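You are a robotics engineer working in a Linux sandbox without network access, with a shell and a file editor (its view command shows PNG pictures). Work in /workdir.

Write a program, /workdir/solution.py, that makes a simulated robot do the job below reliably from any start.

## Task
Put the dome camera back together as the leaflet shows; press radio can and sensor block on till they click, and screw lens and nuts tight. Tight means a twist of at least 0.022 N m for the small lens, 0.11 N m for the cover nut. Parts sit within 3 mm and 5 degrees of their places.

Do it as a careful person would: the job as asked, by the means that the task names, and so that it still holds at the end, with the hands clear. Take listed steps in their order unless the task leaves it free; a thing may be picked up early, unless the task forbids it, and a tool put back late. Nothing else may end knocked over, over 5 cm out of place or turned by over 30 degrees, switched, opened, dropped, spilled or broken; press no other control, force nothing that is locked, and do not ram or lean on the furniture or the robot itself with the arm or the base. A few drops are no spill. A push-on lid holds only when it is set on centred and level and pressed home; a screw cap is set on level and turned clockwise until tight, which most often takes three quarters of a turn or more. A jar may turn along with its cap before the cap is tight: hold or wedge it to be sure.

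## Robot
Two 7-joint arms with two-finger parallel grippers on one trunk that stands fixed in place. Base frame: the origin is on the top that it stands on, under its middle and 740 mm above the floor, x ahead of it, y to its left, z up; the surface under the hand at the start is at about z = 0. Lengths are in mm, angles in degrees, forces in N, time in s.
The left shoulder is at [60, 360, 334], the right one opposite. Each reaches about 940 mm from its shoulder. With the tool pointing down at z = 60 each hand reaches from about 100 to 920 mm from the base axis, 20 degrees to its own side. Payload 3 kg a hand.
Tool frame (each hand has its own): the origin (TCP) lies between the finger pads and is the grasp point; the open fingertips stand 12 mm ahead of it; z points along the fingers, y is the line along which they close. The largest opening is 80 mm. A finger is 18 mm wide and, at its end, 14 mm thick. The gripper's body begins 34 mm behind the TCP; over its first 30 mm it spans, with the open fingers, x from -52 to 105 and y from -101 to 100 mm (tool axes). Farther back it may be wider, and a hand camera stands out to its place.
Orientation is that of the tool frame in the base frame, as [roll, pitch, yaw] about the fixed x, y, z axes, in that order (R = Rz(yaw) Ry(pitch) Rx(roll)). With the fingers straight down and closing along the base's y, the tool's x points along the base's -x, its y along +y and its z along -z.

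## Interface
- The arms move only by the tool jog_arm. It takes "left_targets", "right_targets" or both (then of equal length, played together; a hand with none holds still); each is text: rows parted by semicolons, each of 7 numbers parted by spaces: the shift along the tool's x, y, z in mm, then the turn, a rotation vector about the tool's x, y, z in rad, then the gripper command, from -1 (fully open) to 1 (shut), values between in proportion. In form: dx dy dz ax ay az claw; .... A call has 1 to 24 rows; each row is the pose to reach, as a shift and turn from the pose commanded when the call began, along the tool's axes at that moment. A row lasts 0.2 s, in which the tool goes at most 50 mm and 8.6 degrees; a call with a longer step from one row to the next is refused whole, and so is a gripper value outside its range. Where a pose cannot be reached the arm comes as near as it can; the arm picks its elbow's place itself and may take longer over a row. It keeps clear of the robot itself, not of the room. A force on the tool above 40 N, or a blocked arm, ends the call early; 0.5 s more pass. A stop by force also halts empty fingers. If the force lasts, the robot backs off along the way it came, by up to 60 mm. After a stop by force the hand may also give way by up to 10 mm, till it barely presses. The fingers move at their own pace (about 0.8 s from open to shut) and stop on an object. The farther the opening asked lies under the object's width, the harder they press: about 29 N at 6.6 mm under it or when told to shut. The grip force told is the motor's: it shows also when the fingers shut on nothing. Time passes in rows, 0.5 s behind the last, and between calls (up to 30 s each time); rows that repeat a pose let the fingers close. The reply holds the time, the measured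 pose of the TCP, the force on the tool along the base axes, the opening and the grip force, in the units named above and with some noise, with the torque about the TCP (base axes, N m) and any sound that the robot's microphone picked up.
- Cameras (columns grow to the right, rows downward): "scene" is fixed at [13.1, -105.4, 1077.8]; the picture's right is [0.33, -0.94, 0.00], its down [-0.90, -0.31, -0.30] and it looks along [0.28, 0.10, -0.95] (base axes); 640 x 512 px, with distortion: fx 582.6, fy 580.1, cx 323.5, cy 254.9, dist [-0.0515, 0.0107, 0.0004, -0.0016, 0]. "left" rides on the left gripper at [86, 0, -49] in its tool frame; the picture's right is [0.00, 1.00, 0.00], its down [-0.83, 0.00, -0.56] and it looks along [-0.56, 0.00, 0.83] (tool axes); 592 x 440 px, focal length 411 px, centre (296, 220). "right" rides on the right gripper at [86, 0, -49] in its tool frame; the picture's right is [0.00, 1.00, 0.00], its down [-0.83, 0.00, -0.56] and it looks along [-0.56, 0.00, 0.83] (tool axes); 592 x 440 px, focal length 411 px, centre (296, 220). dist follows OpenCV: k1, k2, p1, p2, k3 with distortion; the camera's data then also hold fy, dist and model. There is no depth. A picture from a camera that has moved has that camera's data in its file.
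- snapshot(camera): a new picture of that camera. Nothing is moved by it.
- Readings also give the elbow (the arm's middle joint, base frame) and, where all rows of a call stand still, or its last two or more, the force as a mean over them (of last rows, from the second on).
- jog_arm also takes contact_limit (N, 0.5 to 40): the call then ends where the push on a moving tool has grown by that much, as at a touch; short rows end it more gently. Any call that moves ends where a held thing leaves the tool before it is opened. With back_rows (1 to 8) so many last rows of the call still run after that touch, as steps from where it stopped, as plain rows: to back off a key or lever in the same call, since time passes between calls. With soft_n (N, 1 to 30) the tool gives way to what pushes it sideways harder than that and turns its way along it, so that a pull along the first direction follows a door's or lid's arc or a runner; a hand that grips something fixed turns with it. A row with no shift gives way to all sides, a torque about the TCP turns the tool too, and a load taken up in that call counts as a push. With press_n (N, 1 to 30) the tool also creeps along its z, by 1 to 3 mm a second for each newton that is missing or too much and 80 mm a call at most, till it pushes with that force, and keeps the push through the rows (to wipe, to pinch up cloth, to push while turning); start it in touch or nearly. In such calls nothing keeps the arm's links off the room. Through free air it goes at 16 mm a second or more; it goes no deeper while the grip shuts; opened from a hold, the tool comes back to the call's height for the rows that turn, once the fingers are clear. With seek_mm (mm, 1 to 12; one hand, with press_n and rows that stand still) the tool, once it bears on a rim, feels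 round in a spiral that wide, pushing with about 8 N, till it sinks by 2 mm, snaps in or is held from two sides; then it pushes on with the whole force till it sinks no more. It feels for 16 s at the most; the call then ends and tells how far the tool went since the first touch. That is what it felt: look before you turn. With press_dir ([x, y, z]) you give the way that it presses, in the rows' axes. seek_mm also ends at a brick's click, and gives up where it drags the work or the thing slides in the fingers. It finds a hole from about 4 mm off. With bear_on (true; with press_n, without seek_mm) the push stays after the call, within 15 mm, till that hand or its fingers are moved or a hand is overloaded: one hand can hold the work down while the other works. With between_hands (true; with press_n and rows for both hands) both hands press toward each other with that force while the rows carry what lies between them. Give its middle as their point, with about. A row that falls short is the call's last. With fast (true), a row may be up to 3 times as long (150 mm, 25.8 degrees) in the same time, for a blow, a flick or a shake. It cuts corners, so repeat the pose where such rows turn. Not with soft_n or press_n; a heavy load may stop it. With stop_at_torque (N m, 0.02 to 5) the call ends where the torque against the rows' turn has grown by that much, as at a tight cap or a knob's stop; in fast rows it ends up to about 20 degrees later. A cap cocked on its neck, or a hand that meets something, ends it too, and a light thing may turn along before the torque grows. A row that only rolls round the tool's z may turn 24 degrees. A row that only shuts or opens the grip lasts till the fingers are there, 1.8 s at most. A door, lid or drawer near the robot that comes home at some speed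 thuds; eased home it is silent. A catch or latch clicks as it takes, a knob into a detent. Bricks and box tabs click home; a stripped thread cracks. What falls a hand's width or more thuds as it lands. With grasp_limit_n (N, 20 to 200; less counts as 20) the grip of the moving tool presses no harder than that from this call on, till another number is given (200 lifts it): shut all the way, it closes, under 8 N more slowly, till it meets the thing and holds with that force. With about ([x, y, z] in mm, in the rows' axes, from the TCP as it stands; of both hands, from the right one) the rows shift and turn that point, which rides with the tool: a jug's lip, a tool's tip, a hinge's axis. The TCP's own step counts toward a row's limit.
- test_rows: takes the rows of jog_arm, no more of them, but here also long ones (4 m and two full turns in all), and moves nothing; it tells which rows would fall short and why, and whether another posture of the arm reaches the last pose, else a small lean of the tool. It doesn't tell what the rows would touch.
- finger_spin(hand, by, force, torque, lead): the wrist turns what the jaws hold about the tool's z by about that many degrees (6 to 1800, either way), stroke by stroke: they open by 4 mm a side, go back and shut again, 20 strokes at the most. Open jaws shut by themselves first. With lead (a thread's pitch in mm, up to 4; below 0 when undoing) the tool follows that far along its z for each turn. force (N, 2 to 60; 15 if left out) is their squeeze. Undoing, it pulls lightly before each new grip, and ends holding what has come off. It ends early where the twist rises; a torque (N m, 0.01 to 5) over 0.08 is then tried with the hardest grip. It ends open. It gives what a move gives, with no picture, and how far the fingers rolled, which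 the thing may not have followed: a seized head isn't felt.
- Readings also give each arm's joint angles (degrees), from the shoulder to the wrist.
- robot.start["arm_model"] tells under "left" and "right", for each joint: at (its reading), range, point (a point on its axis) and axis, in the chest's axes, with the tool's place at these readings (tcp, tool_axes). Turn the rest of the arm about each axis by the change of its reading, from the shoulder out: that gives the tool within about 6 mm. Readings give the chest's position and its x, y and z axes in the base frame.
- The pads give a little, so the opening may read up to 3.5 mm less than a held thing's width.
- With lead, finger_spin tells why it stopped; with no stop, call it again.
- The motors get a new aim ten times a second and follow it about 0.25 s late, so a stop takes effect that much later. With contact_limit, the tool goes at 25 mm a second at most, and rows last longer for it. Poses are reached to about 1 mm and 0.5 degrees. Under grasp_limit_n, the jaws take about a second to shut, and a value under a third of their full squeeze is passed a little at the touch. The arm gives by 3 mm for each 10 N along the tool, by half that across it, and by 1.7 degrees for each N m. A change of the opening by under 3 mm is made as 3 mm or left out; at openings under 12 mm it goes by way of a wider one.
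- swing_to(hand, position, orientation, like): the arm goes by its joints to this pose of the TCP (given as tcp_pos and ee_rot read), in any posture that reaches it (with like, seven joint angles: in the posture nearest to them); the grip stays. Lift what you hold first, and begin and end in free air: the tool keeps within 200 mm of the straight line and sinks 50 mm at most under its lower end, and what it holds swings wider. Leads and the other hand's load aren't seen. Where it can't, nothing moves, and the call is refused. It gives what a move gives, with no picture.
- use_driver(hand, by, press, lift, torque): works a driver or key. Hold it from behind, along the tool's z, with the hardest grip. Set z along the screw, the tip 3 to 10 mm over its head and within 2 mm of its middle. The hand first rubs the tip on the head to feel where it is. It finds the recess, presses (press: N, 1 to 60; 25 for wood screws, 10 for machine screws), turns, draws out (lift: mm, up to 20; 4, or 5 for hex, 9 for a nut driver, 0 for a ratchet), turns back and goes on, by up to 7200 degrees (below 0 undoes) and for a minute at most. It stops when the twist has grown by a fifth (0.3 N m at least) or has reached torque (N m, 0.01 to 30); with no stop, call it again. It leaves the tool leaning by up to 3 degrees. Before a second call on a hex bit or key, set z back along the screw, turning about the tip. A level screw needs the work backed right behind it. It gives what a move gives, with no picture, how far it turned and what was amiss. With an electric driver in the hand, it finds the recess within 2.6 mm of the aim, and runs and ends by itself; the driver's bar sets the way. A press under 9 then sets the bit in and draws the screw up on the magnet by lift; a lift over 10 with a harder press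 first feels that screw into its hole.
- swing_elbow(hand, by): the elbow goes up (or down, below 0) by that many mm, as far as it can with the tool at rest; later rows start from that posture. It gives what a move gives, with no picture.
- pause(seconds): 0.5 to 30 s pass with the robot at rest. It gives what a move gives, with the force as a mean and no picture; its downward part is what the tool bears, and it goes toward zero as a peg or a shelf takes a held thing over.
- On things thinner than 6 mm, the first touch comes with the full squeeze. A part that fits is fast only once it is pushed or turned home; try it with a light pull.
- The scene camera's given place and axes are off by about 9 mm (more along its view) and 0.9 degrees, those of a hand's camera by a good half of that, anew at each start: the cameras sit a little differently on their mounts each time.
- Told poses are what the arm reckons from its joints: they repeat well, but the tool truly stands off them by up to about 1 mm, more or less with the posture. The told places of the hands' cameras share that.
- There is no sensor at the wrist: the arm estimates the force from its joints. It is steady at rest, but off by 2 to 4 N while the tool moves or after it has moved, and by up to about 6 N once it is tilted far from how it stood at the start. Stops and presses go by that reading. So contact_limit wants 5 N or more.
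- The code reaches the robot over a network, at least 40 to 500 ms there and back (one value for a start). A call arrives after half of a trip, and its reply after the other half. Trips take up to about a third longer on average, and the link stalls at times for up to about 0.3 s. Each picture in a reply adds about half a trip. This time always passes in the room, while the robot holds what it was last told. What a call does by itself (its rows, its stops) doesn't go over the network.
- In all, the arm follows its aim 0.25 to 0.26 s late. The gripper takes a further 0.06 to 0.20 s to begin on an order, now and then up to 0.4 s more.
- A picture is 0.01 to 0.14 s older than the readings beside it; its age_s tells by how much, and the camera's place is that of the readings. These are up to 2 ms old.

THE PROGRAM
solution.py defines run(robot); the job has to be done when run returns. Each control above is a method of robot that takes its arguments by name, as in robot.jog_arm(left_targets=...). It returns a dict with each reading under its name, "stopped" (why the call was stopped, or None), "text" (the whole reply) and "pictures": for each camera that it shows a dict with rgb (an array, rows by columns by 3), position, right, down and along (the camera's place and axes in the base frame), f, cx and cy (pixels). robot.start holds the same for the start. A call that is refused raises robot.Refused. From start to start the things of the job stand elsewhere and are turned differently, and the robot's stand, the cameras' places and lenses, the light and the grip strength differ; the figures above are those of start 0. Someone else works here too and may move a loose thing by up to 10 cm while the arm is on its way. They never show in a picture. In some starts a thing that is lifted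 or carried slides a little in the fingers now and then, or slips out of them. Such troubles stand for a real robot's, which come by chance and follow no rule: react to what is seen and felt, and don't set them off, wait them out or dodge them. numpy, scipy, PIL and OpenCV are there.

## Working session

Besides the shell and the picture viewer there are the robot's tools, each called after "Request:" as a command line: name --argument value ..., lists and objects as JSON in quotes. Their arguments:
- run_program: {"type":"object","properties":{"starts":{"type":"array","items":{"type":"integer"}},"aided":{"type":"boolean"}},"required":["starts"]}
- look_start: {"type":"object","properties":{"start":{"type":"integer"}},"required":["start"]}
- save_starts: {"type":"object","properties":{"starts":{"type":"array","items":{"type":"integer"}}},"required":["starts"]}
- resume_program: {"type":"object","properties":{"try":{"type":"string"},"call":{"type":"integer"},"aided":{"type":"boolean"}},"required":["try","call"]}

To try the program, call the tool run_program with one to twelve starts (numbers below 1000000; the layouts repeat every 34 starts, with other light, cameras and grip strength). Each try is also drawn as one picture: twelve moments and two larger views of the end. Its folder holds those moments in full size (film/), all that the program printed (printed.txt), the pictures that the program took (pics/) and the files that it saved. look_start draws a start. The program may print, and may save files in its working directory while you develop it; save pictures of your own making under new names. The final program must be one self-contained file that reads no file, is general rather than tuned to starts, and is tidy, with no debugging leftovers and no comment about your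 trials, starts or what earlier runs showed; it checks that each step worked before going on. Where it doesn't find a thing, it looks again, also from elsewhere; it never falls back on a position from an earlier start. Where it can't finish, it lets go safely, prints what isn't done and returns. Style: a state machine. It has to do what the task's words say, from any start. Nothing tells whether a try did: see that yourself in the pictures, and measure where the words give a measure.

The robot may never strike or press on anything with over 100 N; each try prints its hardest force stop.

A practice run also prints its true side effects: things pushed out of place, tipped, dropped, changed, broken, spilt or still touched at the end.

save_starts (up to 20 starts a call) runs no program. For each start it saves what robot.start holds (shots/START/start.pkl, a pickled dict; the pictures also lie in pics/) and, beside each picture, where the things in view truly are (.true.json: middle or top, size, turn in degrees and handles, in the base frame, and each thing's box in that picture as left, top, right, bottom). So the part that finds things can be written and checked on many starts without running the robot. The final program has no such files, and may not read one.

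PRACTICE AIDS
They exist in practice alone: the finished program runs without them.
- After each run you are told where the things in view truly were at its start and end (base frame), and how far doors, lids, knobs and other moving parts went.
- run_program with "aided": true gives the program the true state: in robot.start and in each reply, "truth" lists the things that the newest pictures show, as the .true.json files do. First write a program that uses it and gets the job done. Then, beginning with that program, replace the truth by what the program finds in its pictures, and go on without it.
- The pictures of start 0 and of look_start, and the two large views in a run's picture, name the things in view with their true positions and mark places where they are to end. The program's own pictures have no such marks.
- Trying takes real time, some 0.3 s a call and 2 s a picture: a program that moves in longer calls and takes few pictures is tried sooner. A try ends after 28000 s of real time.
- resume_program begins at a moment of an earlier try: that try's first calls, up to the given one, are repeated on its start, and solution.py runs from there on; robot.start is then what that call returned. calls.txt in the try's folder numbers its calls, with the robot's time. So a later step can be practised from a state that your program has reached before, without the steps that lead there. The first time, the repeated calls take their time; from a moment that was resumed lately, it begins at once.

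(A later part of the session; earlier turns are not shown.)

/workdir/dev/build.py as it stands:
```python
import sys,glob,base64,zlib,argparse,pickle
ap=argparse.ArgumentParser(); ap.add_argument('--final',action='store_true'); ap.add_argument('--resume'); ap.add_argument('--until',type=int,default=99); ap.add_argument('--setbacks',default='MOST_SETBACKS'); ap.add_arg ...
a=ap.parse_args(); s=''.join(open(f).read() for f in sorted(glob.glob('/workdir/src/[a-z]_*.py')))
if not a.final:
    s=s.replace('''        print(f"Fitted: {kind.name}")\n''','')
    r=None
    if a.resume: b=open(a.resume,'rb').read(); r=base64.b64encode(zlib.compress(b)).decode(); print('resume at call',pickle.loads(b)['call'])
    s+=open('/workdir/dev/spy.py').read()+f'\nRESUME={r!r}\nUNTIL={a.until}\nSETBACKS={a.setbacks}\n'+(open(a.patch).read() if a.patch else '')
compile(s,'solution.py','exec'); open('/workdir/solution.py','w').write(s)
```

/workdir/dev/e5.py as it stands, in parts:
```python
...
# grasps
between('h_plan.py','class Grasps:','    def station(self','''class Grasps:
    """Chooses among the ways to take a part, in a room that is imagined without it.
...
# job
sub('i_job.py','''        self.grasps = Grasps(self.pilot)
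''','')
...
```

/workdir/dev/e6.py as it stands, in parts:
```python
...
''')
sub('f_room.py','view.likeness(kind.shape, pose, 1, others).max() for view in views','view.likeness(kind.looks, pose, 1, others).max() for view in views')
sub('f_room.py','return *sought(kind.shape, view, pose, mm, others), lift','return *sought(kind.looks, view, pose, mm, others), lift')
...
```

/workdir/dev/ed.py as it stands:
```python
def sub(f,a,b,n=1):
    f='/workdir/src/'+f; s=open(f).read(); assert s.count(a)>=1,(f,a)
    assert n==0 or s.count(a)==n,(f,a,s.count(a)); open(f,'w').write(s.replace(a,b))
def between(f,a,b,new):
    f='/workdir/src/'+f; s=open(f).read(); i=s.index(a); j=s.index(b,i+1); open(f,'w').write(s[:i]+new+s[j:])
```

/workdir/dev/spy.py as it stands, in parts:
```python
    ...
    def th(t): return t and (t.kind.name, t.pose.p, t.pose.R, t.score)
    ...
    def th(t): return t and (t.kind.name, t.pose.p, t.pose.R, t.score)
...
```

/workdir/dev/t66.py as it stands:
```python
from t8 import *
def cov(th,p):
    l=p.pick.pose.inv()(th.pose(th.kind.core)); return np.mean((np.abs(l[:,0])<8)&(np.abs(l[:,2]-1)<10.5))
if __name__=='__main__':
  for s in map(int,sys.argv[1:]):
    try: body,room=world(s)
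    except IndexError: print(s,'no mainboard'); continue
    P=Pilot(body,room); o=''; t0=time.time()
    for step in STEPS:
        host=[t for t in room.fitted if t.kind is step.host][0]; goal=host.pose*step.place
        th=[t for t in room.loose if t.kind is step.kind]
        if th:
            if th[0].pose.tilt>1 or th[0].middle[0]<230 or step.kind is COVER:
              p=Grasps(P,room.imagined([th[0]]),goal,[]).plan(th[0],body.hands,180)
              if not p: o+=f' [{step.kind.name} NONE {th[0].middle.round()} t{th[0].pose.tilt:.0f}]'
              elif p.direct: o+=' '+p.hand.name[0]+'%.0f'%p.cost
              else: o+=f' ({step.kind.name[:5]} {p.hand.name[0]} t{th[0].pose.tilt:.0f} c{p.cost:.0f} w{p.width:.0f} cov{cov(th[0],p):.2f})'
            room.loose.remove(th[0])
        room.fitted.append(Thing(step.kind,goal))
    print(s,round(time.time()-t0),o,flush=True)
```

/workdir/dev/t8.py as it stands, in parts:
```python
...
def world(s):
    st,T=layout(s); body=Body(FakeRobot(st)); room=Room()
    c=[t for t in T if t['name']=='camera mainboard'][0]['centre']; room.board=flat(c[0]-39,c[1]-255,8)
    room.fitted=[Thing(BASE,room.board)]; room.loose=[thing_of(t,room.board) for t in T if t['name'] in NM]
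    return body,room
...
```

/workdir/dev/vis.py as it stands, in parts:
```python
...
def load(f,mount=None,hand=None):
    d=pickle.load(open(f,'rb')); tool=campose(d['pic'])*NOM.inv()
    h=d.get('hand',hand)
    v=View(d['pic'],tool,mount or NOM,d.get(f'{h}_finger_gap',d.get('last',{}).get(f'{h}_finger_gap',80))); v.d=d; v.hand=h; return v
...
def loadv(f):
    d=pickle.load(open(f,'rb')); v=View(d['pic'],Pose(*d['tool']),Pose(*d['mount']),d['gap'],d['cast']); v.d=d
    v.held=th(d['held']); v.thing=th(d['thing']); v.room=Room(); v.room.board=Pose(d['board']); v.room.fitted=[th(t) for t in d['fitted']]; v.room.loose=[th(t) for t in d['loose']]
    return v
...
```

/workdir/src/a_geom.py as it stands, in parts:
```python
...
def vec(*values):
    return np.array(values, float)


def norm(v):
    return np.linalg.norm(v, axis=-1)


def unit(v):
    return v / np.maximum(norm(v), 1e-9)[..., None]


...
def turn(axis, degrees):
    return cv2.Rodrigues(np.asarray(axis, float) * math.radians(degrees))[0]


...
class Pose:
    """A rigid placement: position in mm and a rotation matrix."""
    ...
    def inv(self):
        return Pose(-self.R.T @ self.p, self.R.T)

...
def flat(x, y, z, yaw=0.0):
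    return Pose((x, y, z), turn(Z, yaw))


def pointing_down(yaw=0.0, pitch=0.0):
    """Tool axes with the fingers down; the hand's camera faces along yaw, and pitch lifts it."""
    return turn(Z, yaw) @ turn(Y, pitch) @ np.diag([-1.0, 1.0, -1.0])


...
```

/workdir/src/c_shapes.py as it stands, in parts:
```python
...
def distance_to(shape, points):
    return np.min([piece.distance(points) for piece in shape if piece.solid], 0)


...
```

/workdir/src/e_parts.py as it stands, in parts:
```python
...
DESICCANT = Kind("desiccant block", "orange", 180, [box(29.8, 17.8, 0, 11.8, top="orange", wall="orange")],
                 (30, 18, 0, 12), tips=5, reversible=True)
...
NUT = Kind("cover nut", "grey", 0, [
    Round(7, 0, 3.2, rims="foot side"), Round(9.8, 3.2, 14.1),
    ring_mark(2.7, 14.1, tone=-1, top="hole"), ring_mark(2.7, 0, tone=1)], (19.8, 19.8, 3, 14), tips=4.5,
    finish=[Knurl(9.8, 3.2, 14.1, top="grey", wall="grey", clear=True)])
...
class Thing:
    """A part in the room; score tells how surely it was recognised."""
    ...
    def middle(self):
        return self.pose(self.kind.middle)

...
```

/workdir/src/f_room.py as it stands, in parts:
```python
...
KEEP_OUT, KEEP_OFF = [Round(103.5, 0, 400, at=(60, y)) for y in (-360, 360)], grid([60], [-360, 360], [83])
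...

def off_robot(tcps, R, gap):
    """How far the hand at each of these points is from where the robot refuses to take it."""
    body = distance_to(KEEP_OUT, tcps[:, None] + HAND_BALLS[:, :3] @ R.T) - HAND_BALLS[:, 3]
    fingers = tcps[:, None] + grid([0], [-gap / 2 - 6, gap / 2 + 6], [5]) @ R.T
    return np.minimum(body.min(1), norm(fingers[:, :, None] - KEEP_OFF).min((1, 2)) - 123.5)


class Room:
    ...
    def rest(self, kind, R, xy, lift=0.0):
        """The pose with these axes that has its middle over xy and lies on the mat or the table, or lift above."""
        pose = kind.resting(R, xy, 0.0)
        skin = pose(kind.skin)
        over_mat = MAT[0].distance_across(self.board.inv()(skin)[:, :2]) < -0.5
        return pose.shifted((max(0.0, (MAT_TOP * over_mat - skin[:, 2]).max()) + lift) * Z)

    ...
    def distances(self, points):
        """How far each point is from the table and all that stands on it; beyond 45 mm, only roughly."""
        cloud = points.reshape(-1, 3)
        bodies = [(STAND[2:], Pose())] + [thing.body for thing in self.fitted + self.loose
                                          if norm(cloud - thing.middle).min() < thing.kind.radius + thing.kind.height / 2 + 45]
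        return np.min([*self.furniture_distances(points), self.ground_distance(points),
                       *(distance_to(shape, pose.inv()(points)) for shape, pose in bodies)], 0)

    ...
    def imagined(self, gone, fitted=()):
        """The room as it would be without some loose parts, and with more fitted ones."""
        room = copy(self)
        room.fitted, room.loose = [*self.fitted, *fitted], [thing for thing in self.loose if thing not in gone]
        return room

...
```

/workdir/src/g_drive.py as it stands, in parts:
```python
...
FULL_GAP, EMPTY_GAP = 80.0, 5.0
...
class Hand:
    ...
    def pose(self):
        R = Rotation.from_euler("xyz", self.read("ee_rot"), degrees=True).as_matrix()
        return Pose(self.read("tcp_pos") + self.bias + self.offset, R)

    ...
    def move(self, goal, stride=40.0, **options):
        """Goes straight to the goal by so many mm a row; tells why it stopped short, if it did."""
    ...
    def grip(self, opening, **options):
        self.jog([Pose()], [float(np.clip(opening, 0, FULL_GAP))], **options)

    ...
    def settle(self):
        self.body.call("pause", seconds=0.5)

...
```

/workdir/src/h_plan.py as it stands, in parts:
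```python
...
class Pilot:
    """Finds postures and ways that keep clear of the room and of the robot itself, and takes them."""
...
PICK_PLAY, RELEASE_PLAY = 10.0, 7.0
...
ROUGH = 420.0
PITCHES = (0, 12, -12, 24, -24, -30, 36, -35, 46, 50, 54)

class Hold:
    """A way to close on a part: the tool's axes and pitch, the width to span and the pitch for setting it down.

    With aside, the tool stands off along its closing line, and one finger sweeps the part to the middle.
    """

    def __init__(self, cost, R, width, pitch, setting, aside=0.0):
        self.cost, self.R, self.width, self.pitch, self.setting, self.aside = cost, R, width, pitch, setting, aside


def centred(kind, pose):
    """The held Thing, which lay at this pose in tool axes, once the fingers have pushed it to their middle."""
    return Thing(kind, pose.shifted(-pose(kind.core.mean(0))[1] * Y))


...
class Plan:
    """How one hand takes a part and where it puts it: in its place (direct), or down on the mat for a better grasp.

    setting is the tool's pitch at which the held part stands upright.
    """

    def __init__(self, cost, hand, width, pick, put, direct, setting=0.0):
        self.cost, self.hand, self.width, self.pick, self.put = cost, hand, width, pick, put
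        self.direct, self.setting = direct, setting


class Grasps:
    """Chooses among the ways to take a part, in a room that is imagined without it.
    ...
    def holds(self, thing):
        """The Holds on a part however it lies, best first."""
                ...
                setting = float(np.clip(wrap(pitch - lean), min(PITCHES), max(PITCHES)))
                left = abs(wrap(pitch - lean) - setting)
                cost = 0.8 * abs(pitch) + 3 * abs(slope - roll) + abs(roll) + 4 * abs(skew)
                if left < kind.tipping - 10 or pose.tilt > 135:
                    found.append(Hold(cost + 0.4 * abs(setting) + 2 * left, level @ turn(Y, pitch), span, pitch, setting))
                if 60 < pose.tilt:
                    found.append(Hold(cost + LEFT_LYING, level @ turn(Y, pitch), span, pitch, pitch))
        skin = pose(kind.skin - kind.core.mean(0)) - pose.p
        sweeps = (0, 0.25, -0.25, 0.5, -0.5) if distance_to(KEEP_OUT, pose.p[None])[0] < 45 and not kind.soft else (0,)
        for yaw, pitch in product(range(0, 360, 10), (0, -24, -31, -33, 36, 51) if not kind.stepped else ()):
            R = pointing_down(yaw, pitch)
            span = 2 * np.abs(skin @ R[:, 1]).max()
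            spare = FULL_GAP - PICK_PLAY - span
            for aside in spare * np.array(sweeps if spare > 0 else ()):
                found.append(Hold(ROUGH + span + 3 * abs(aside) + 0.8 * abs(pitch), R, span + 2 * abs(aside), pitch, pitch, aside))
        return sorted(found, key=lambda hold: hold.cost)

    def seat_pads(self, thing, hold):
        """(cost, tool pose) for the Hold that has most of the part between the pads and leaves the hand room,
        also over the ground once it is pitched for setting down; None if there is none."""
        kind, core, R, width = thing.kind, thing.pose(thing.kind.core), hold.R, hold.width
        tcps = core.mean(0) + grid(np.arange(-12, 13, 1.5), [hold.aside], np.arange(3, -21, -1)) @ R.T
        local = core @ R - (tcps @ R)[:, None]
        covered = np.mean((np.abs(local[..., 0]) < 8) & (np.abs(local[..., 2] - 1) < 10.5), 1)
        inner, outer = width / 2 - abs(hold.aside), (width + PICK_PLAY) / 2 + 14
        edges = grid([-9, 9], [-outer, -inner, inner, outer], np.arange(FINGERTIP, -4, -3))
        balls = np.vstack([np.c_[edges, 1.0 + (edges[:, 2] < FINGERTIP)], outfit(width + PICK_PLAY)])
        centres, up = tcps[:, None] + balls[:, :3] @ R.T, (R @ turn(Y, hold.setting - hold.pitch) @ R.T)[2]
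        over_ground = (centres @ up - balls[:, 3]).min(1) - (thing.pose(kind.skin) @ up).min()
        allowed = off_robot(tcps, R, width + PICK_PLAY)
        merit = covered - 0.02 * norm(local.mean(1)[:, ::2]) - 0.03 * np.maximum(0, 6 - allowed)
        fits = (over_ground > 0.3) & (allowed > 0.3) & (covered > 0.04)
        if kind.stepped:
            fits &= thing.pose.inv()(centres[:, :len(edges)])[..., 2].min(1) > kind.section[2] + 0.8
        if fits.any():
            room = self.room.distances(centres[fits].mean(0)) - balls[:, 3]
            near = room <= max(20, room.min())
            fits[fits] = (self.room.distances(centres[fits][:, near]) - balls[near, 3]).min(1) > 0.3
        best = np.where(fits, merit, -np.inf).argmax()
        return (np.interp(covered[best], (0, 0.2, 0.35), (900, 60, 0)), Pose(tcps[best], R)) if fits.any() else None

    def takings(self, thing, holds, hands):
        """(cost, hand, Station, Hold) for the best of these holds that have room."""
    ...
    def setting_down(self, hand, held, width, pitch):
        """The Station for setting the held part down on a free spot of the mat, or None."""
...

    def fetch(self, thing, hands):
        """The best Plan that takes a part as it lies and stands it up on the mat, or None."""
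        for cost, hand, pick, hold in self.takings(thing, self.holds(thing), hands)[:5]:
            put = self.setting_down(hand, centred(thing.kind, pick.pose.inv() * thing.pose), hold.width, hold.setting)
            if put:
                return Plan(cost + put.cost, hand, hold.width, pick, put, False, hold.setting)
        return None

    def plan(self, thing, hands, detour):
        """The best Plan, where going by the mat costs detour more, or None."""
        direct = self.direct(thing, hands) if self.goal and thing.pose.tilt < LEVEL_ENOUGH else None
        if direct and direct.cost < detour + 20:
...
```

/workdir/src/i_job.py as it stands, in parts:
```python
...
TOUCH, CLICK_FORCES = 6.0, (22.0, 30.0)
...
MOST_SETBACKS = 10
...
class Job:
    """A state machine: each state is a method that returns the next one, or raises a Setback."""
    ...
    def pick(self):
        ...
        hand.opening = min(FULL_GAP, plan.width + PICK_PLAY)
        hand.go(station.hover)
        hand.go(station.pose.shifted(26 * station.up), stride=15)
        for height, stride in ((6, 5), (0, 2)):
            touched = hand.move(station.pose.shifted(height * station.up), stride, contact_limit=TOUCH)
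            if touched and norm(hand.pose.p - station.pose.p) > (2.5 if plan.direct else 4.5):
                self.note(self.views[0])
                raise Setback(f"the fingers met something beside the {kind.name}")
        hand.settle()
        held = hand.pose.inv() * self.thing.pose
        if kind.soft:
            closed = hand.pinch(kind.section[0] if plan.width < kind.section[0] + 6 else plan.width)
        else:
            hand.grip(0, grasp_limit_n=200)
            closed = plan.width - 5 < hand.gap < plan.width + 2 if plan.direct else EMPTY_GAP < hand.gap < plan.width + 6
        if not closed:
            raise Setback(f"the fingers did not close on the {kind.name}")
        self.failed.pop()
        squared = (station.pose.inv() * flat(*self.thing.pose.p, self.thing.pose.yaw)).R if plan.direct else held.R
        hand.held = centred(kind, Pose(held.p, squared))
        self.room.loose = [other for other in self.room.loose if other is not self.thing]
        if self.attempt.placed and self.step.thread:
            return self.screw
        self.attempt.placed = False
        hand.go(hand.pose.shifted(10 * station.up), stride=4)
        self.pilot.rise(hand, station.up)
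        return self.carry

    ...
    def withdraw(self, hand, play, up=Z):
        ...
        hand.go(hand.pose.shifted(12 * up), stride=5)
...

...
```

```bash
cd /workdir/dev; cat > t77.py <<'E'
from t66 import *
for f in ('039_start121/v161','039_start121/v162','039_start121/v163','039_start64/v115'):
    v=loadv(f'/workdir/runs/{f}.pkl'); print(f,v.thing.pose.p.round(1),v.thing.middle.round(1), v.thing.pose.R[:,2])
for d in ('037_start19','038_start19','035_start87'):
    import os
    for f in sorted(glob.glob(f'/workdir/runs/{d}/v*.pkl'))[-200:]:
        t=pickle.load(open(f,'rb'))['thing']
        if t and t[0]=='cover nut' and norm(t[1][:2]-(165,-340))<35: t=th(t); print(f[-20:],t.middle.round(1),t.pose.R[:,2])
E
python3 t77.py | uniq -f1 | head -30; sed -n 10,60p ../src/e_parts.py; grep -n "plan \|grasp_limit" ../runs/037_start19/log.txt ../runs/038_start19/log.txt | cut -c1-220
```

```text
039_start121/v161 [ 176.8 -342.4    9.7] [ 169.8 -342.4    9.7] [-1.    0.01  0.  ]
039_start121/v162 [ 176.8 -342.     9.7] [ 169.7 -341.9    9.7] [-1.    0.01 -0.  ]
039_start121/v163 [ 153.4 -328.2    9.7] [ 149.4 -322.5    9.7] [-0.57  0.82  0.  ]
039_start64/v115 [ 130.9 -446.5    9.7] [ 123.8 -446.4    9.7] [-1.    0.01 -0.  ]
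037_start19/v021.pkl [ 170.  -342.     9.8] [-1.    0.02  0.  ]
037_start19/v022.pkl [ 170.8 -340.9    9.7] [-1.    0.02  0.  ]
037_start19/v023.pkl [ 170.8 -340.8    9.7] [-1.    0.03 -0.  ]
038_start19/v021.pkl [ 170.  -342.     9.8] [-1.    0.02  0.  ]
038_start19/v022.pkl [ 170.5 -341.3    9.7] [-1.    0.01  0.  ]
038_start19/v023.pkl [ 170.5 -340.8    9.7] [-1.    0.03 -0.  ]
038_start19/v025.pkl [ 170.  -342.     9.8] [-1.    0.02  0.  ]
038_start19/v026.pkl [ 157.4 -315.8    9.7] [ 0.  1. -0.]
038_start19/v027.pkl [ 155.5 -315.6    9.7] [-0.1   0.99 -0.  ]
035_start87/v153.pkl [ 170.9 -338.3    9.8] [-0.99  0.16  0.  ]
035_start87/v154.pkl [ 170.7 -342.6    9.8] [-1.  0.  0.]
035_start87/v155.pkl [ 170.7 -342.6    9.8] [-1.    0.02  0.  ]
035_start87/v156.pkl [ 170.6 -342.4    9.7] [-1.    0.02 -0.  ]
035_start87/v157.pkl [ 170.6 -342.6    9.7] [-1.    0.01 -0.  ]
035_start87/v158.pkl [ 170.5 -342.4    9.6] [-1.    0.01  0.  ]
035_start87/v159.pkl [ 170.5 -342.5    9.6] [-1.    0.02  0.  ]
035_start87/v160.pkl [ 156.2 -344.6    9.8] [-0.64  0.77  0.  ]
035_start87/v161.pkl [ 156.  -344.5    9.8] [-0.64  0.77  0.  ]
035_start87/v162.pkl [ 155.5 -344.4    9.7] [-0.65  0.76  0.  ]
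035_start87/v170.pkl [ 161.7 -338.     9.8] [-0.82  0.57  0.  ]
035_start87/v219.pkl [ 156.5 -345.     9.8] [-0.67  0.74  0.  ]
035_start87/v220.pkl [ 156.1 -345.9    9.5] [-0.64 -0.77  0.  ]
035_start87/v221.pkl [ 155.9 -344.6    9.8] [-0.67  0.74 -0.  ]
035_start87/v237.pkl [ 156.3 -344.4    9.8] [-0.66  0.75  0.  ]
    """A kind of part, standing on z = 0.

    symmetry is the turn after which it looks the same (0 if round). It is gripped by the section of its shape
    given as (length, width, z0, z1), with the fingertips at the height tips; jaws lists the closing directions
    that suit its place. perch is the height of the kit's holder for it. keys counts the last pieces of the shape,
    if they alone tell the turn of a round body. typical is the likeness that a true match reaches. A reversible
    part looks the same upside down. finish holds pieces that help to recognise it but not to measure its place.
    """

    def __init__(self, name, hue, symmetry, shape, section=None, tips=0.0, jaws=(0, 90), perch=0.0, tumbles=True,
                 keys=0, typical=0.7, soft=False, reversible=False, finish=()):
        self.name, self.hue, self.symmetry, self.shape = name, hue, symmetry, shape
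        self.section, self.tips, self.jaws, self.perch, self.tumbles = section, tips, jaws, perch, tumbles
        self.keys, self.typical, self.soft, self.reversible = shape[len(shape) - keys:], typical, soft, reversible
        self.looks, self.skin = [*shape, *finish], skin_of(shape, 5.0)
        self.height, self.radius = self.skin[:, 2].max(), norm(self.skin[:, :2]).max()
        self.middle = vec(0, 0, self.height / 2)
        foot = self.skin[self.skin[:, 2] < 0.5, :2]
        self.tipping = math.degrees(math.atan2(np.abs(foot).max(0).min(), self.height / 2))
        self.stepped = bool(section) and np.abs(foot[:, 0]).max() > section[0] / 2 + 1

    @cached_property
    def core(self):
        """Points that the pads should cover: near the axis of a round section, throughout a square one."""
        length, width, z0, z1 = self.section
        reach = (length / 2 - 2, width / 2 - 2) if self.symmetry and not self.keys else (3, 3)
        return grid(*(np.linspace(-half, half, 5) for half in reach), np.linspace(z0, z1, 10))

    def closings(self, jaws):
        """(direction, width) for closing on the section along these directions, or any if it is round."""
        directions = sorted({(jaw + back) % 360 for jaw in jaws for back in (0, 180)}) if self.symmetry else range(0, 360, 15)
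        return [(jaw, self.section[jaw % 180 == 90]) for jaw in directions]

    def resting(self, R, xy, level):
        """The pose with these axes that has its middle over xy and its lowest point at level."""
        return Pose(np.r_[(xy[:2] - (R @ self.middle)[:2]), level - (self.skin @ R[2]).min()], R)

    def attitudes(self, way):
        """Axes for all turns of a part that is "upright", "lying" or "inverted"."""
        period = 0 if self.keys else self.symmetry
        poised = {"upright": [np.eye(3)], "inverted": [turn(X, 180)],
                  "lying": [turn(X, 90) @ turn(Z, roll) for roll in range(0, period or 1, 90) if self.tumbles]}[way]
        yaws = np.arange(0, 360 if way == "lying" else period or 1, min(15, 300 / self.radius))
        return [turn(Z, yaw) @ R for R in poised for yaw in yaws]


BASE = Kind("dome base", "grey", 360, [
    Round(78, 0, 13.6, bore=70, rims=""), Round(72.7, 13.6, 16, bore=70, rims=""),
    Round(70, 0, 6, rims="", top="grey"),
    ring_mark(78, 13.6, tone=1), ring_mark(72.7, 13.6, tone=-1), ring_mark(70, 16, tone=1), ring_mark(70, 6, tone=1),
    *[Round(2.5, 6, 59, at=at, rims="side", clear=True) for at in STUDS], *[ring_mark(1.5, 60, at=at) for at in STUDS],
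../runs/037_start19/log.txt:94:  plan ('left', False, 1023, np.float64(70.0), 357, array([ 180.71, -315.78,   16.85]), array([-0.52,  0.  , -0.86]), 126, array([440.58,  11.59,  24.85]), array([-0.  , -0.52, -0.86]))
../runs/037_start19/log.txt:101:  plan ('left', False, 1001, np.float64(70.0), 341, array([ 180.71, -315.69,   16.85]), array([-0.52,  0.  , -0.86]), 121, array([440.56,  11.59,  24.85]), array([-0.  , -0.52, -0.86]))
../runs/037_start19/log.txt:108:  #81 190.4 jog_a l {'grasp_limit_n': 200} p[ 182.1 -315.9   19.1] r[-179.7, 30.7, -0.1] F[1.6, -1.2, -0.1] T[0.08, 0.19, 0.08] g18.0/41.2 
../runs/038_start19/log.txt:96:  plan ('left', False, 1034, np.float64(70.0), 368, array([ 180.37, -316.09,   16.9 ]), array([-0.52,  0.  , -0.86]), 126, array([440.6 ,  11.62,  24.9 ]), array([-0.  , -0.52, -0.86]))
../runs/038_start19/log.txt:103:  plan ('left', False, 1009, np.float64(70.0), 349, array([ 180.39, -315.74,   16.89]), array([-0.52,  0.  , -0.86]), 120, array([440.58,  11.62,  24.9 ]), array([ 0.  , -0.52, -0.86]))
../runs/038_start19/log.txt:110:  #83 214.1 jog_a l {'grasp_limit_n': 200} p[ 181.6 -315.8   19.2] r[179.8, 30.9, -0.2] F[1.3, 0.0, 0.2] T[0.07, 0.24, 0.08] g0.0/31.9 
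../runs/038_start19/log.txt:143:  plan ('left', False, 1013, np.float64(70.0), 356, array([ 166.48, -287.9 ,   18.18]), array([-0.54,  0.  , -0.84]), 115, array([439.16,  10.8 ,  26.18]), array([-0.  , -0.54, -0.84]))
../runs/038_start19/log.txt:150:  plan ('left', False, 1040, np.float64(70.0), 354, array([ 166.16, -288.32,   18.19]), array([-0.54,  0.  , -0.84]), 108, array([439.17,  12.45,  26.2 ]), array([-0.  , -0.54, -0.84]))
../runs/038_start19/log.txt:157:  #107 278.9 jog_a l {'grasp_limit_n': 200} p[ 168.2 -288.    21.5] r[179.9, 33.1, -0.1] F[1.8, -1.6, 0.5] T[0.05, 0.15, -0.08] g13.3/41.2 
```

```bash
cd /workdir/dev; cat > /tmp/e.py <<'E'
from ed import *
sub('h_plan.py','''    With aside, the tool stands off along its closing line, and one finger sweeps the part to the middle.
''','''    With aside, the tool stands off along its closing line, and one finger only nudges the part away from the robot.
''')
sub('h_plan.py','''    setting is the tool's pitch at which the held part stands upright.
    """

    def __init__(self, cost, hand, width, pick, put, direct, setting=0.0):
        self.cost, self.hand, self.width, self.pick, self.put = cost, hand, width, pick, put
        self.direct, self.setting = direct, setting
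''','''    setting is the tool's pitch at which the held part stands upright. With cage, the fingers close only to that
    opening and push the part along the ground.
    """

    def __init__(self, cost, hand, width, pick, put, direct, setting=0.0, cage=0.0):
        self.cost, self.hand, self.width, self.pick, self.put = cost, hand, width, pick, put
        self.direct, self.setting, self.cage = direct, setting, cage
''')
between('h_plan.py','''        sweeps = (0, 0.25, -0.25''','''        return sorted(found, key=lambda hold: hold.cost)''','''        sweeps = (0, 0.25, -0.25, 0.5, -0.5) if by_column(thing.middle) < CRAMPED else (0,)
        for yaw, pitch in product(range(0, 360, 10), (0, -24, -31, -33, 36, 51, 54) if not kind.stepped else ()):
            R = pointing_down(yaw, pitch)
            span = 2 * np.abs(skin @ R[:, 1]).max()
            spare = FULL_GAP - PICK_PLAY - span
            for aside in spare * np.array(sweeps if spare > 0 else ()):
                gain = by_column(thing.middle + 50 * np.sign(aside) * R[:, 1]) - by_column(thing.middle)
                if not aside or gain > 10:
                    found.append(Hold(ROUGH + span + 0.8 * abs(pitch) - 3 * gain, R, span + 2 * abs(aside), pitch, pitch, aside))
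''')
sub('h_plan.py','''        local = core @ R - (tcps @ R)[:, None]
''','''        local = (thing.pose(kind.skin) if hold.aside else core) @ R - (tcps @ R)[:, None]
''')
sub('h_plan.py','''        return (np.interp(covered[best], (0, 0.2, 0.35), (900, 60, 0)), Pose(tcps[best], R)) if fits.any() else None
''','''        enough = 0.15 if hold.aside else 0.5 if by_column(thing.middle) < CRAMPED else 0.2
        return (np.interp(covered[best] / enough, (0, 1, 1.75), (900, 60, 0)), Pose(tcps[best], R)) if fits.any() else None
''')
sub('h_plan.py','''        for cost, hand, pick, hold in self.takings(thing, self.holds(thing), hands)[:5]:
            put = self.setting_down(hand, centred(thing.kind, pick.pose.inv() * thing.pose), hold.width, hold.setting)
            if put:
                return Plan(cost + put.cost, hand, hold.width, pick, put, False, hold.setting)
        return None
''','''        for cost, hand, pick, hold in self.takings(thing, self.holds(thing), hands)[:5]:
            held = centred(thing.kind, pick.pose.inv() * thing.pose)
            cage = hold.width - 2 * abs(hold.aside) + RELEASE_PLAY if hold.aside else 0.0
            put = (self.nudging(hand, pick, cage, np.sign(hold.aside)) if cage
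                   else self.setting_down(hand, held, hold.width, hold.setting))
            if put:
                return Plan(cost + put.cost, hand, hold.width, pick, put, False, hold.setting, cage)
        return None
''')
sub('h_plan.py','''    def fetch(self, thing, hands):
        """The best Plan that takes a part as it lies and stands it up on the mat, or None."""
''','''    def nudging(self, hand, pick, cage, side):
        """The farthest Station along the closing line to which the fingers can push a part between them."""
        reached = pick
        for mm in range(6, 40, 6):
            station = self.station(hand, pick.pose * flat(0, side * mm, 0), cage + RELEASE_PLAY)
            if not station:
                break
            reached = station
        return reached

    def fetch(self, thing, hands):
        """The best Plan that takes a part as it lies and stands it up on the mat, or else nudges it; or None."""
''')
sub('h_plan.py','''PITCHES = (0, 12''','''# A part this near to where the robot keeps its hands out may be squeezed out of reach by a poor grasp.
CRAMPED = 20.0
PITCHES = (0, 12''')
sub('f_room.py','''def off_robot(''','''def by_column(point):
    """How far the point is from the space round the arms' columns that the robot keeps its hands out of."""
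    return float(distance_to(KEEP_OUT, point[None])[0])


def off_robot(''')
sub('i_job.py','''        hand.settle()
        held = hand.pose.inv() * self.thing.pose
''','''        hand.settle()
        return self.nudge if plan.cage else self.grasp

    def nudge(self):
        """Pushes a part that lies too near the robot for a firm grasp to where there is more room."""
        hand, plan = self.hand, self.plan
        caged = centred(self.thing.kind, hand.pose.inv() * self.thing.pose)
        hand.grip(plan.cage, grasp_limit_n=20)
        hand.move(Pose(hand.pose.p + plan.put.pose.p - plan.pick.pose.p, hand.pose.R), stride=3, contact_limit=TOUCH)
        self.thing.pose = hand.pose * caged.pose
        self.attempt.setbacks += 1
        self.withdraw(hand, RELEASE_PLAY, plan.put.up)
        return self.inspect if self.attempt.setbacks < MOST_SETBACKS else self.finish

    def grasp(self):
        hand, plan, station, kind = self.hand, self.plan, self.plan.pick, self.thing.kind
        held = hand.pose.inv() * self.thing.pose
''')
E
PYTHONPATH=. python3 /tmp/e.py; cat > t78.py <<'E'
from t66 import *
body,_=world(19)
def show(th,room,tag):
    t0=time.time(); p=Grasps(Pilot(body,room),room.imagined([th]),None,[]).plan(th,body.hands,180)
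    print(tag,th.middle.round(),round(by_column(th.middle)),p and (p.hand.name,round(p.cost),round(p.width),round(p.cage),round(p.pick.cost),p.pick.pose.p.round(),p.pick.pose.R[:,2],p.pick.pose.R[:,1],(p.put.pose.p-p.pick.pose.p).round(),round(cov(th,p),2)),round(time.time()-t0),flush=True)
    return p
for f in sys.argv[1:]:
    v=loadv(f'/workdir/runs/{f}.pkl'); room=v.room; th=v.thing; room.loose=[t for t in room.loose if norm(t.middle-th.middle)>8]
    for k in range(4):
        p=show(th,room,f)
        if not p or not p.cage: break
        th=Thing(th.kind,p.put.pose*centred(th.kind,p.pick.pose.inv()*th.pose).pose)
E
grep -n "PIC\|recognised" ../runs/038_start52/log.txt | tail -8; (python3 t78.py 039_start64/v115 039_start121/v163 > /tmp/o1 & python3 t78.py 039_start121/v161 038_start52/v022 038_start18/v022; wait; cat /tmp/o1)
```

```text
95:  recognised True desiccant block [166.51 325.58  -0.  ] y83.5 t0.0 1.18
97:PICK [loudspeaker] real 253
114:  PIC v023
116:  recognised True desiccant block [158.79 295.85  -0.  ] y75.3 t0.0 1.12
124:  PIC v024
125:  recognised True desiccant block [158.9  295.32  -0.02] y74.2 t0.0 1.17
127:PICK [loudspeaker] real 313
144:  PIC v025
039_start121/v161 [ 170. -342.   10.] 8 ('left', 672, 70, 29, 143, array([ 194., -352.,   24.]), array([-0.6 , -0.5 , -0.63]), array([-0.64,  0.77,  0.  ]), array([ 23., -28.,   0.]), np.float64(0.0)) 8
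039_start121/v161 [ 208. -388.   10.] 47 ('left', 968, 20, 0, 273, array([ 207., -388.,   24.]), array([-0.41,  0.  , -0.91]), array([-0.01, -1.  ,  0.  ]), array([233., 387.,   8.]), np.float64(0.14)) 12
038_start52/v022 [167. 326.   6.] 9 ('right', 1215, 70, 39, 227, array([180., 306.,  21.]), array([-0.78,  0.  , -0.63]), array([0., 1., 0.]), array([0., 0., 0.]), np.float64(0.03)) 5
038_start52/v022 [167. 306.   6.] 16 ('right', 906, 51, 39, 367, array([181., 297.,  16.]), array([-0.41,  0.  , -0.91]), array([-0., -1.,  0.]), array([  0., -24.,   0.]), np.float64(0.13)) 5
038_start52/v022 [167. 273.   6.] 34 ('right', 797, 39, 0, 275, array([176., 275.,  19.]), array([-0.7 , -0.17, -0.69]), array([-0.24,  0.97,  0.  ]), array([ 283., -227.,    8.]), np.float64(0.15)) 4
038_start18/v022 [165. 323.   6.] 8 ('right', 1188, 70, 41, 305, array([177., 307.,  21.]), array([-0.77, -0.13, -0.63]), array([-0.17,  0.98,  0.  ]), array([  2., -12.,   0.]), np.float64(0.11)) 5
038_start18/v022 [171. 294.   6.] 25 ('right', 399, 30, 0, 245, array([177., 293.,  20.]), array([-0.5 ,  0.06, -0.87]), array([-0.11, -0.99,  0.  ]), array([ 281., -252.,    8.]), np.float64(0.2)) 2
039_start64/v115 [ 124. -446.   10.] 4 ('right', 709, 70, 30, 182, array([ 121., -473.,   24.]), array([-0.7 ,  0.4 , -0.59]), array([0.5 , 0.87, 0.  ]), array([-18., -31.,   0.]), np.float64(0.0)) 7
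039_start64/v115 [  94. -498.   10.] 39 ('right', 719, 23, 0, 143, array([  94., -499.,   16.]), array([-0.7 ,  0.4 , -0.59]), array([0.5 , 0.87, 0.  ]), array([298., 497.,   8.]), np.float64(0.91)) 7
039_start121/v163 [ 149. -322.   10.] -7 None 6
```

```bash
cd /workdir/dev; cat > /tmp/e.py <<'E'
from ed import *
between('h_plan.py','''    With aside, the tool stands off''','''def centred(''','''    With aside, the tool stands off along its closing line, and one finger only nudges the part, by run at most.
    """

    def __init__(self, cost, R, width, pitch, setting, aside=0.0, run=0.0):
        self.cost, self.R, self.width, self.pitch, self.setting = cost, R, width, pitch, setting
        self.aside, self.run = aside, run


''')
between('h_plan.py','''        sweeps = (0, 0.25, -0.25''','''    def seat_pads''','''        for yaw, pitch in product(range(0, 360, 10), (0, -24, -31, -33, 36, 51, 54) if not kind.stepped else ()):
            R = pointing_down(yaw, pitch)
            span = 2 * np.abs(skin @ R[:, 1]).max()
            if span < FULL_GAP - PICK_PLAY:
                found.append(Hold(ROUGH + span + 0.8 * abs(pitch), R, span, pitch, pitch))
                found += self.nudges(thing, found[-1]) if by_column(thing.middle) < CRAMPED else []
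        return sorted(found, key=lambda hold: hold.cost)

    def nudges(self, thing, hold):
        """Holds like this one that push the part along free ground, away from the robot; a round one rolls."""
        axis = thing.pose.R[:, 2] * (not thing.kind.symmetry and thing.pose.tilt > 60)
        skin, found = thing.pose(thing.kind.skin) + 1.5 * Z, []
        for side in (1, -1):
            push = side * hold.R[:, 1]
            way = unit(push - 0.999 * axis * (axis @ push))
            if way @ push > 0.7 and way @ hold.R[:, 2] < 0.1:
                runs = np.arange(5, 65, 5)
                run = 5 * np.cumprod(self.room.distances(skin + runs[:, None, None] * way).min(1) > 0).sum()
                gain = by_column(thing.middle + run * way) - by_column(thing.middle)
                for aside in (FULL_GAP - PICK_PLAY - hold.width) * vec(0.25, 0.5):
                    if gain > 8 and aside < run * (way @ push):
                        found.append(Hold(hold.cost - 3 * gain, hold.R, hold.width + 2 * aside, hold.pitch, hold.pitch,
                                          side * aside, run * (way @ push)))
        return found

''')
between('h_plan.py','''    def nudging(''','''    def fetch(''','''    def nudging(self, hand, pick, hold, cage):
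        """The farthest Station along the closing line to which the fingers can push a part between them."""
        reached = pick
        for mm in np.arange(6, hold.run - abs(hold.aside) + 1, 6):
            station = self.station(hand, pick.pose * flat(0, np.sign(hold.aside) * mm, 0), cage + RELEASE_PLAY)
            if not station:
                break
            reached = station
        return reached

''')
sub('h_plan.py','''            put = (self.nudging(hand, pick, cage, np.sign(hold.aside)) if cage
                   else self.setting_down(hand, held, hold.width, hold.setting))
''','''            put = self.nudging(hand, pick, hold, cage) if cage else self.setting_down(hand, held, hold.width, hold.setting)
''')
E
PYTHONPATH=. python3 /tmp/e.py; (python3 t78.py 039_start64/v115 035_start87/v157 038_start19/v026 > /tmp/o1 & python3 t78.py 039_start121/v161 038_start52/v022 038_start18/v022; wait; cat /tmp/o1)
```

```text
039_start121/v161 [ 170. -342.   10.] 8 ('left', 773, 70, 27, 245, array([ 178., -317.,   24.]), array([-0.81,  0.  , -0.59]), array([0., 1., 0.]), array([ 0., 30.,  0.]), np.float64(0.05)) 7
039_start121/v161 [ 170. -287.   10.] 28 ('left', 595, 20, 0, 183, array([ 172., -287.,   22.]), array([-0.57,  0.01, -0.82]), array([-0.01, -1.  ,  0.  ]), array([268., 290.,   8.]), np.float64(0.33)) 9
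038_start52/v022 [167. 326.   6.] 9 ('right', 1196, 70, 39, 227, array([180., 306.,  21.]), array([-0.78,  0.  , -0.63]), array([0., 1., 0.]), array([0., 0., 0.]), np.float64(0.03)) 5
038_start52/v022 [167. 306.   6.] 16 ('right', 1178, 52, 41, 384, array([174., 299.,  19.]), array([-0.51, -0.09, -0.86]), array([ 0.17, -0.98,  0.  ]), array([0., 0., 0.]), np.float64(0.26)) 5
038_start52/v022 [168. 298.   6.] 21 ('right', 511, 30, 0, 357, array([174., 297.,  20.]), array([-0.5 ,  0.06, -0.87]), array([-0.11, -0.99,  0.  ]), array([ 284., -254.,    8.]), np.float64(0.2)) 2
038_start18/v022 [165. 323.   6.] 8 ('right', 1166, 70, 41, 305, array([177., 307.,  21.]), array([-0.77, -0.13, -0.63]), array([-0.17,  0.98,  0.  ]), array([  2., -12.,   0.]), np.float64(0.11)) 5
038_start18/v022 [171. 294.   6.] 25 ('right', 399, 30, 0, 245, array([177., 293.,  20.]), array([-0.5 ,  0.06, -0.87]), array([-0.11, -0.99,  0.  ]), array([ 281., -252.,    8.]), np.float64(0.2)) 2
039_start64/v115 [ 124. -446.   10.] 4 ('right', 664, 70, 30, 182, array([ 121., -473.,   24.]), array([-0.7 ,  0.4 , -0.59]), array([0.5 , 0.87, 0.  ]), array([-12., -21.,   0.]), np.float64(0.0)) 7
039_start64/v115 [ 100. -488.   10.] 30 ('right', 705, 22, 0, 146, array([ 100., -490.,   16.]), array([-0.5 ,  0.6 , -0.63]), array([0.77, 0.64, 0.  ]), array([291., 490.,   8.]), np.float64(0.98)) 8
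035_start87/v157 [ 171. -343.   10.] 8 ('left', 830, 70, 27, 294, array([ 176., -317.,   24.]), array([-0.81,  0.  , -0.59]), array([0., 1., 0.]), array([ 0., 30.,  0.]), np.float64(0.08)) 6
035_start87/v157 [ 171. -287.   10.] 29 ('left', 625, 20, 0, 212, array([ 171., -287.,   22.]), array([-0.57,  0.01, -0.82]), array([-0.01, -1.  ,  0.  ]), array([270., 288.,   8.]), np.float64(0.32)) 11
038_start19/v026 [ 157. -316.   10.] 3 ('left', 1231, 46, 29, 310, array([ 174., -313.,   24.]), array([-0.52, -0.62, -0.59]), array([-0.77,  0.64,  0.  ]), array([ 5., -4.,  0.]), np.float64(0.0)) 5
038_start19/v026 [ 171. -327.   10.] 12 ('left', 1153, 19, 0, 382, array([ 179., -325.,   19.]), array([-0.54, -0.09, -0.84]), array([ 0.17, -0.98,  0.  ]), array([260., 334.,   8.]), np.float64(0.42)) 6
```

```bash
cd /workdir/dev; cat > p_sweep.py <<'E'

def patch(J):
    J.done = 0
    def once(self):
        if self.moved or self.done > 4: return self.finish
        self.done += 1
        near = [t for t in self.room.loose if t.kind is DESICCANT and norm(t.middle[:2] - (60, 360)) < 145]
        if near: self.thing = near[0]
        elif self.done == 1:
            self.steps = self.steps[:1] + self.steps[-3:]
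            xy = vec(170, -342, 0) if self.room.board.p[0] > 270 else vec(124, -446, 0)
            self.thing = Thing(NUT, self.room.rest(NUT, turn(Z, -91) @ turn(X, 90), xy))
            self.room.loose = [t for t in self.room.loose if norm(t.middle - xy) > 25] + [self.thing]
        return self.inspect
    once.__name__ = 'once'; Job.choose = once; J.moved = False
    sd = Job.set_down
    def set_down(self):
        r = sd(self); self.moved = not self.hand.held; return r
    Job.set_down = set_down
E
python3 build.py --patch p_sweep.py; grep -n "plan" spy.py | head
```

```text
46:_wrap(Grasps, 'plan', lambda r, *a: log('  plan', r and (r.hand.name, r.direct, round(r.cost), round(r.width, 1), round(r.pick.cost), r.pick.pose.p, r.pick.pose.R[:, 2], round(r.put.cost), r.put.pose.p, r.put.pose.R[:, 2])))
```

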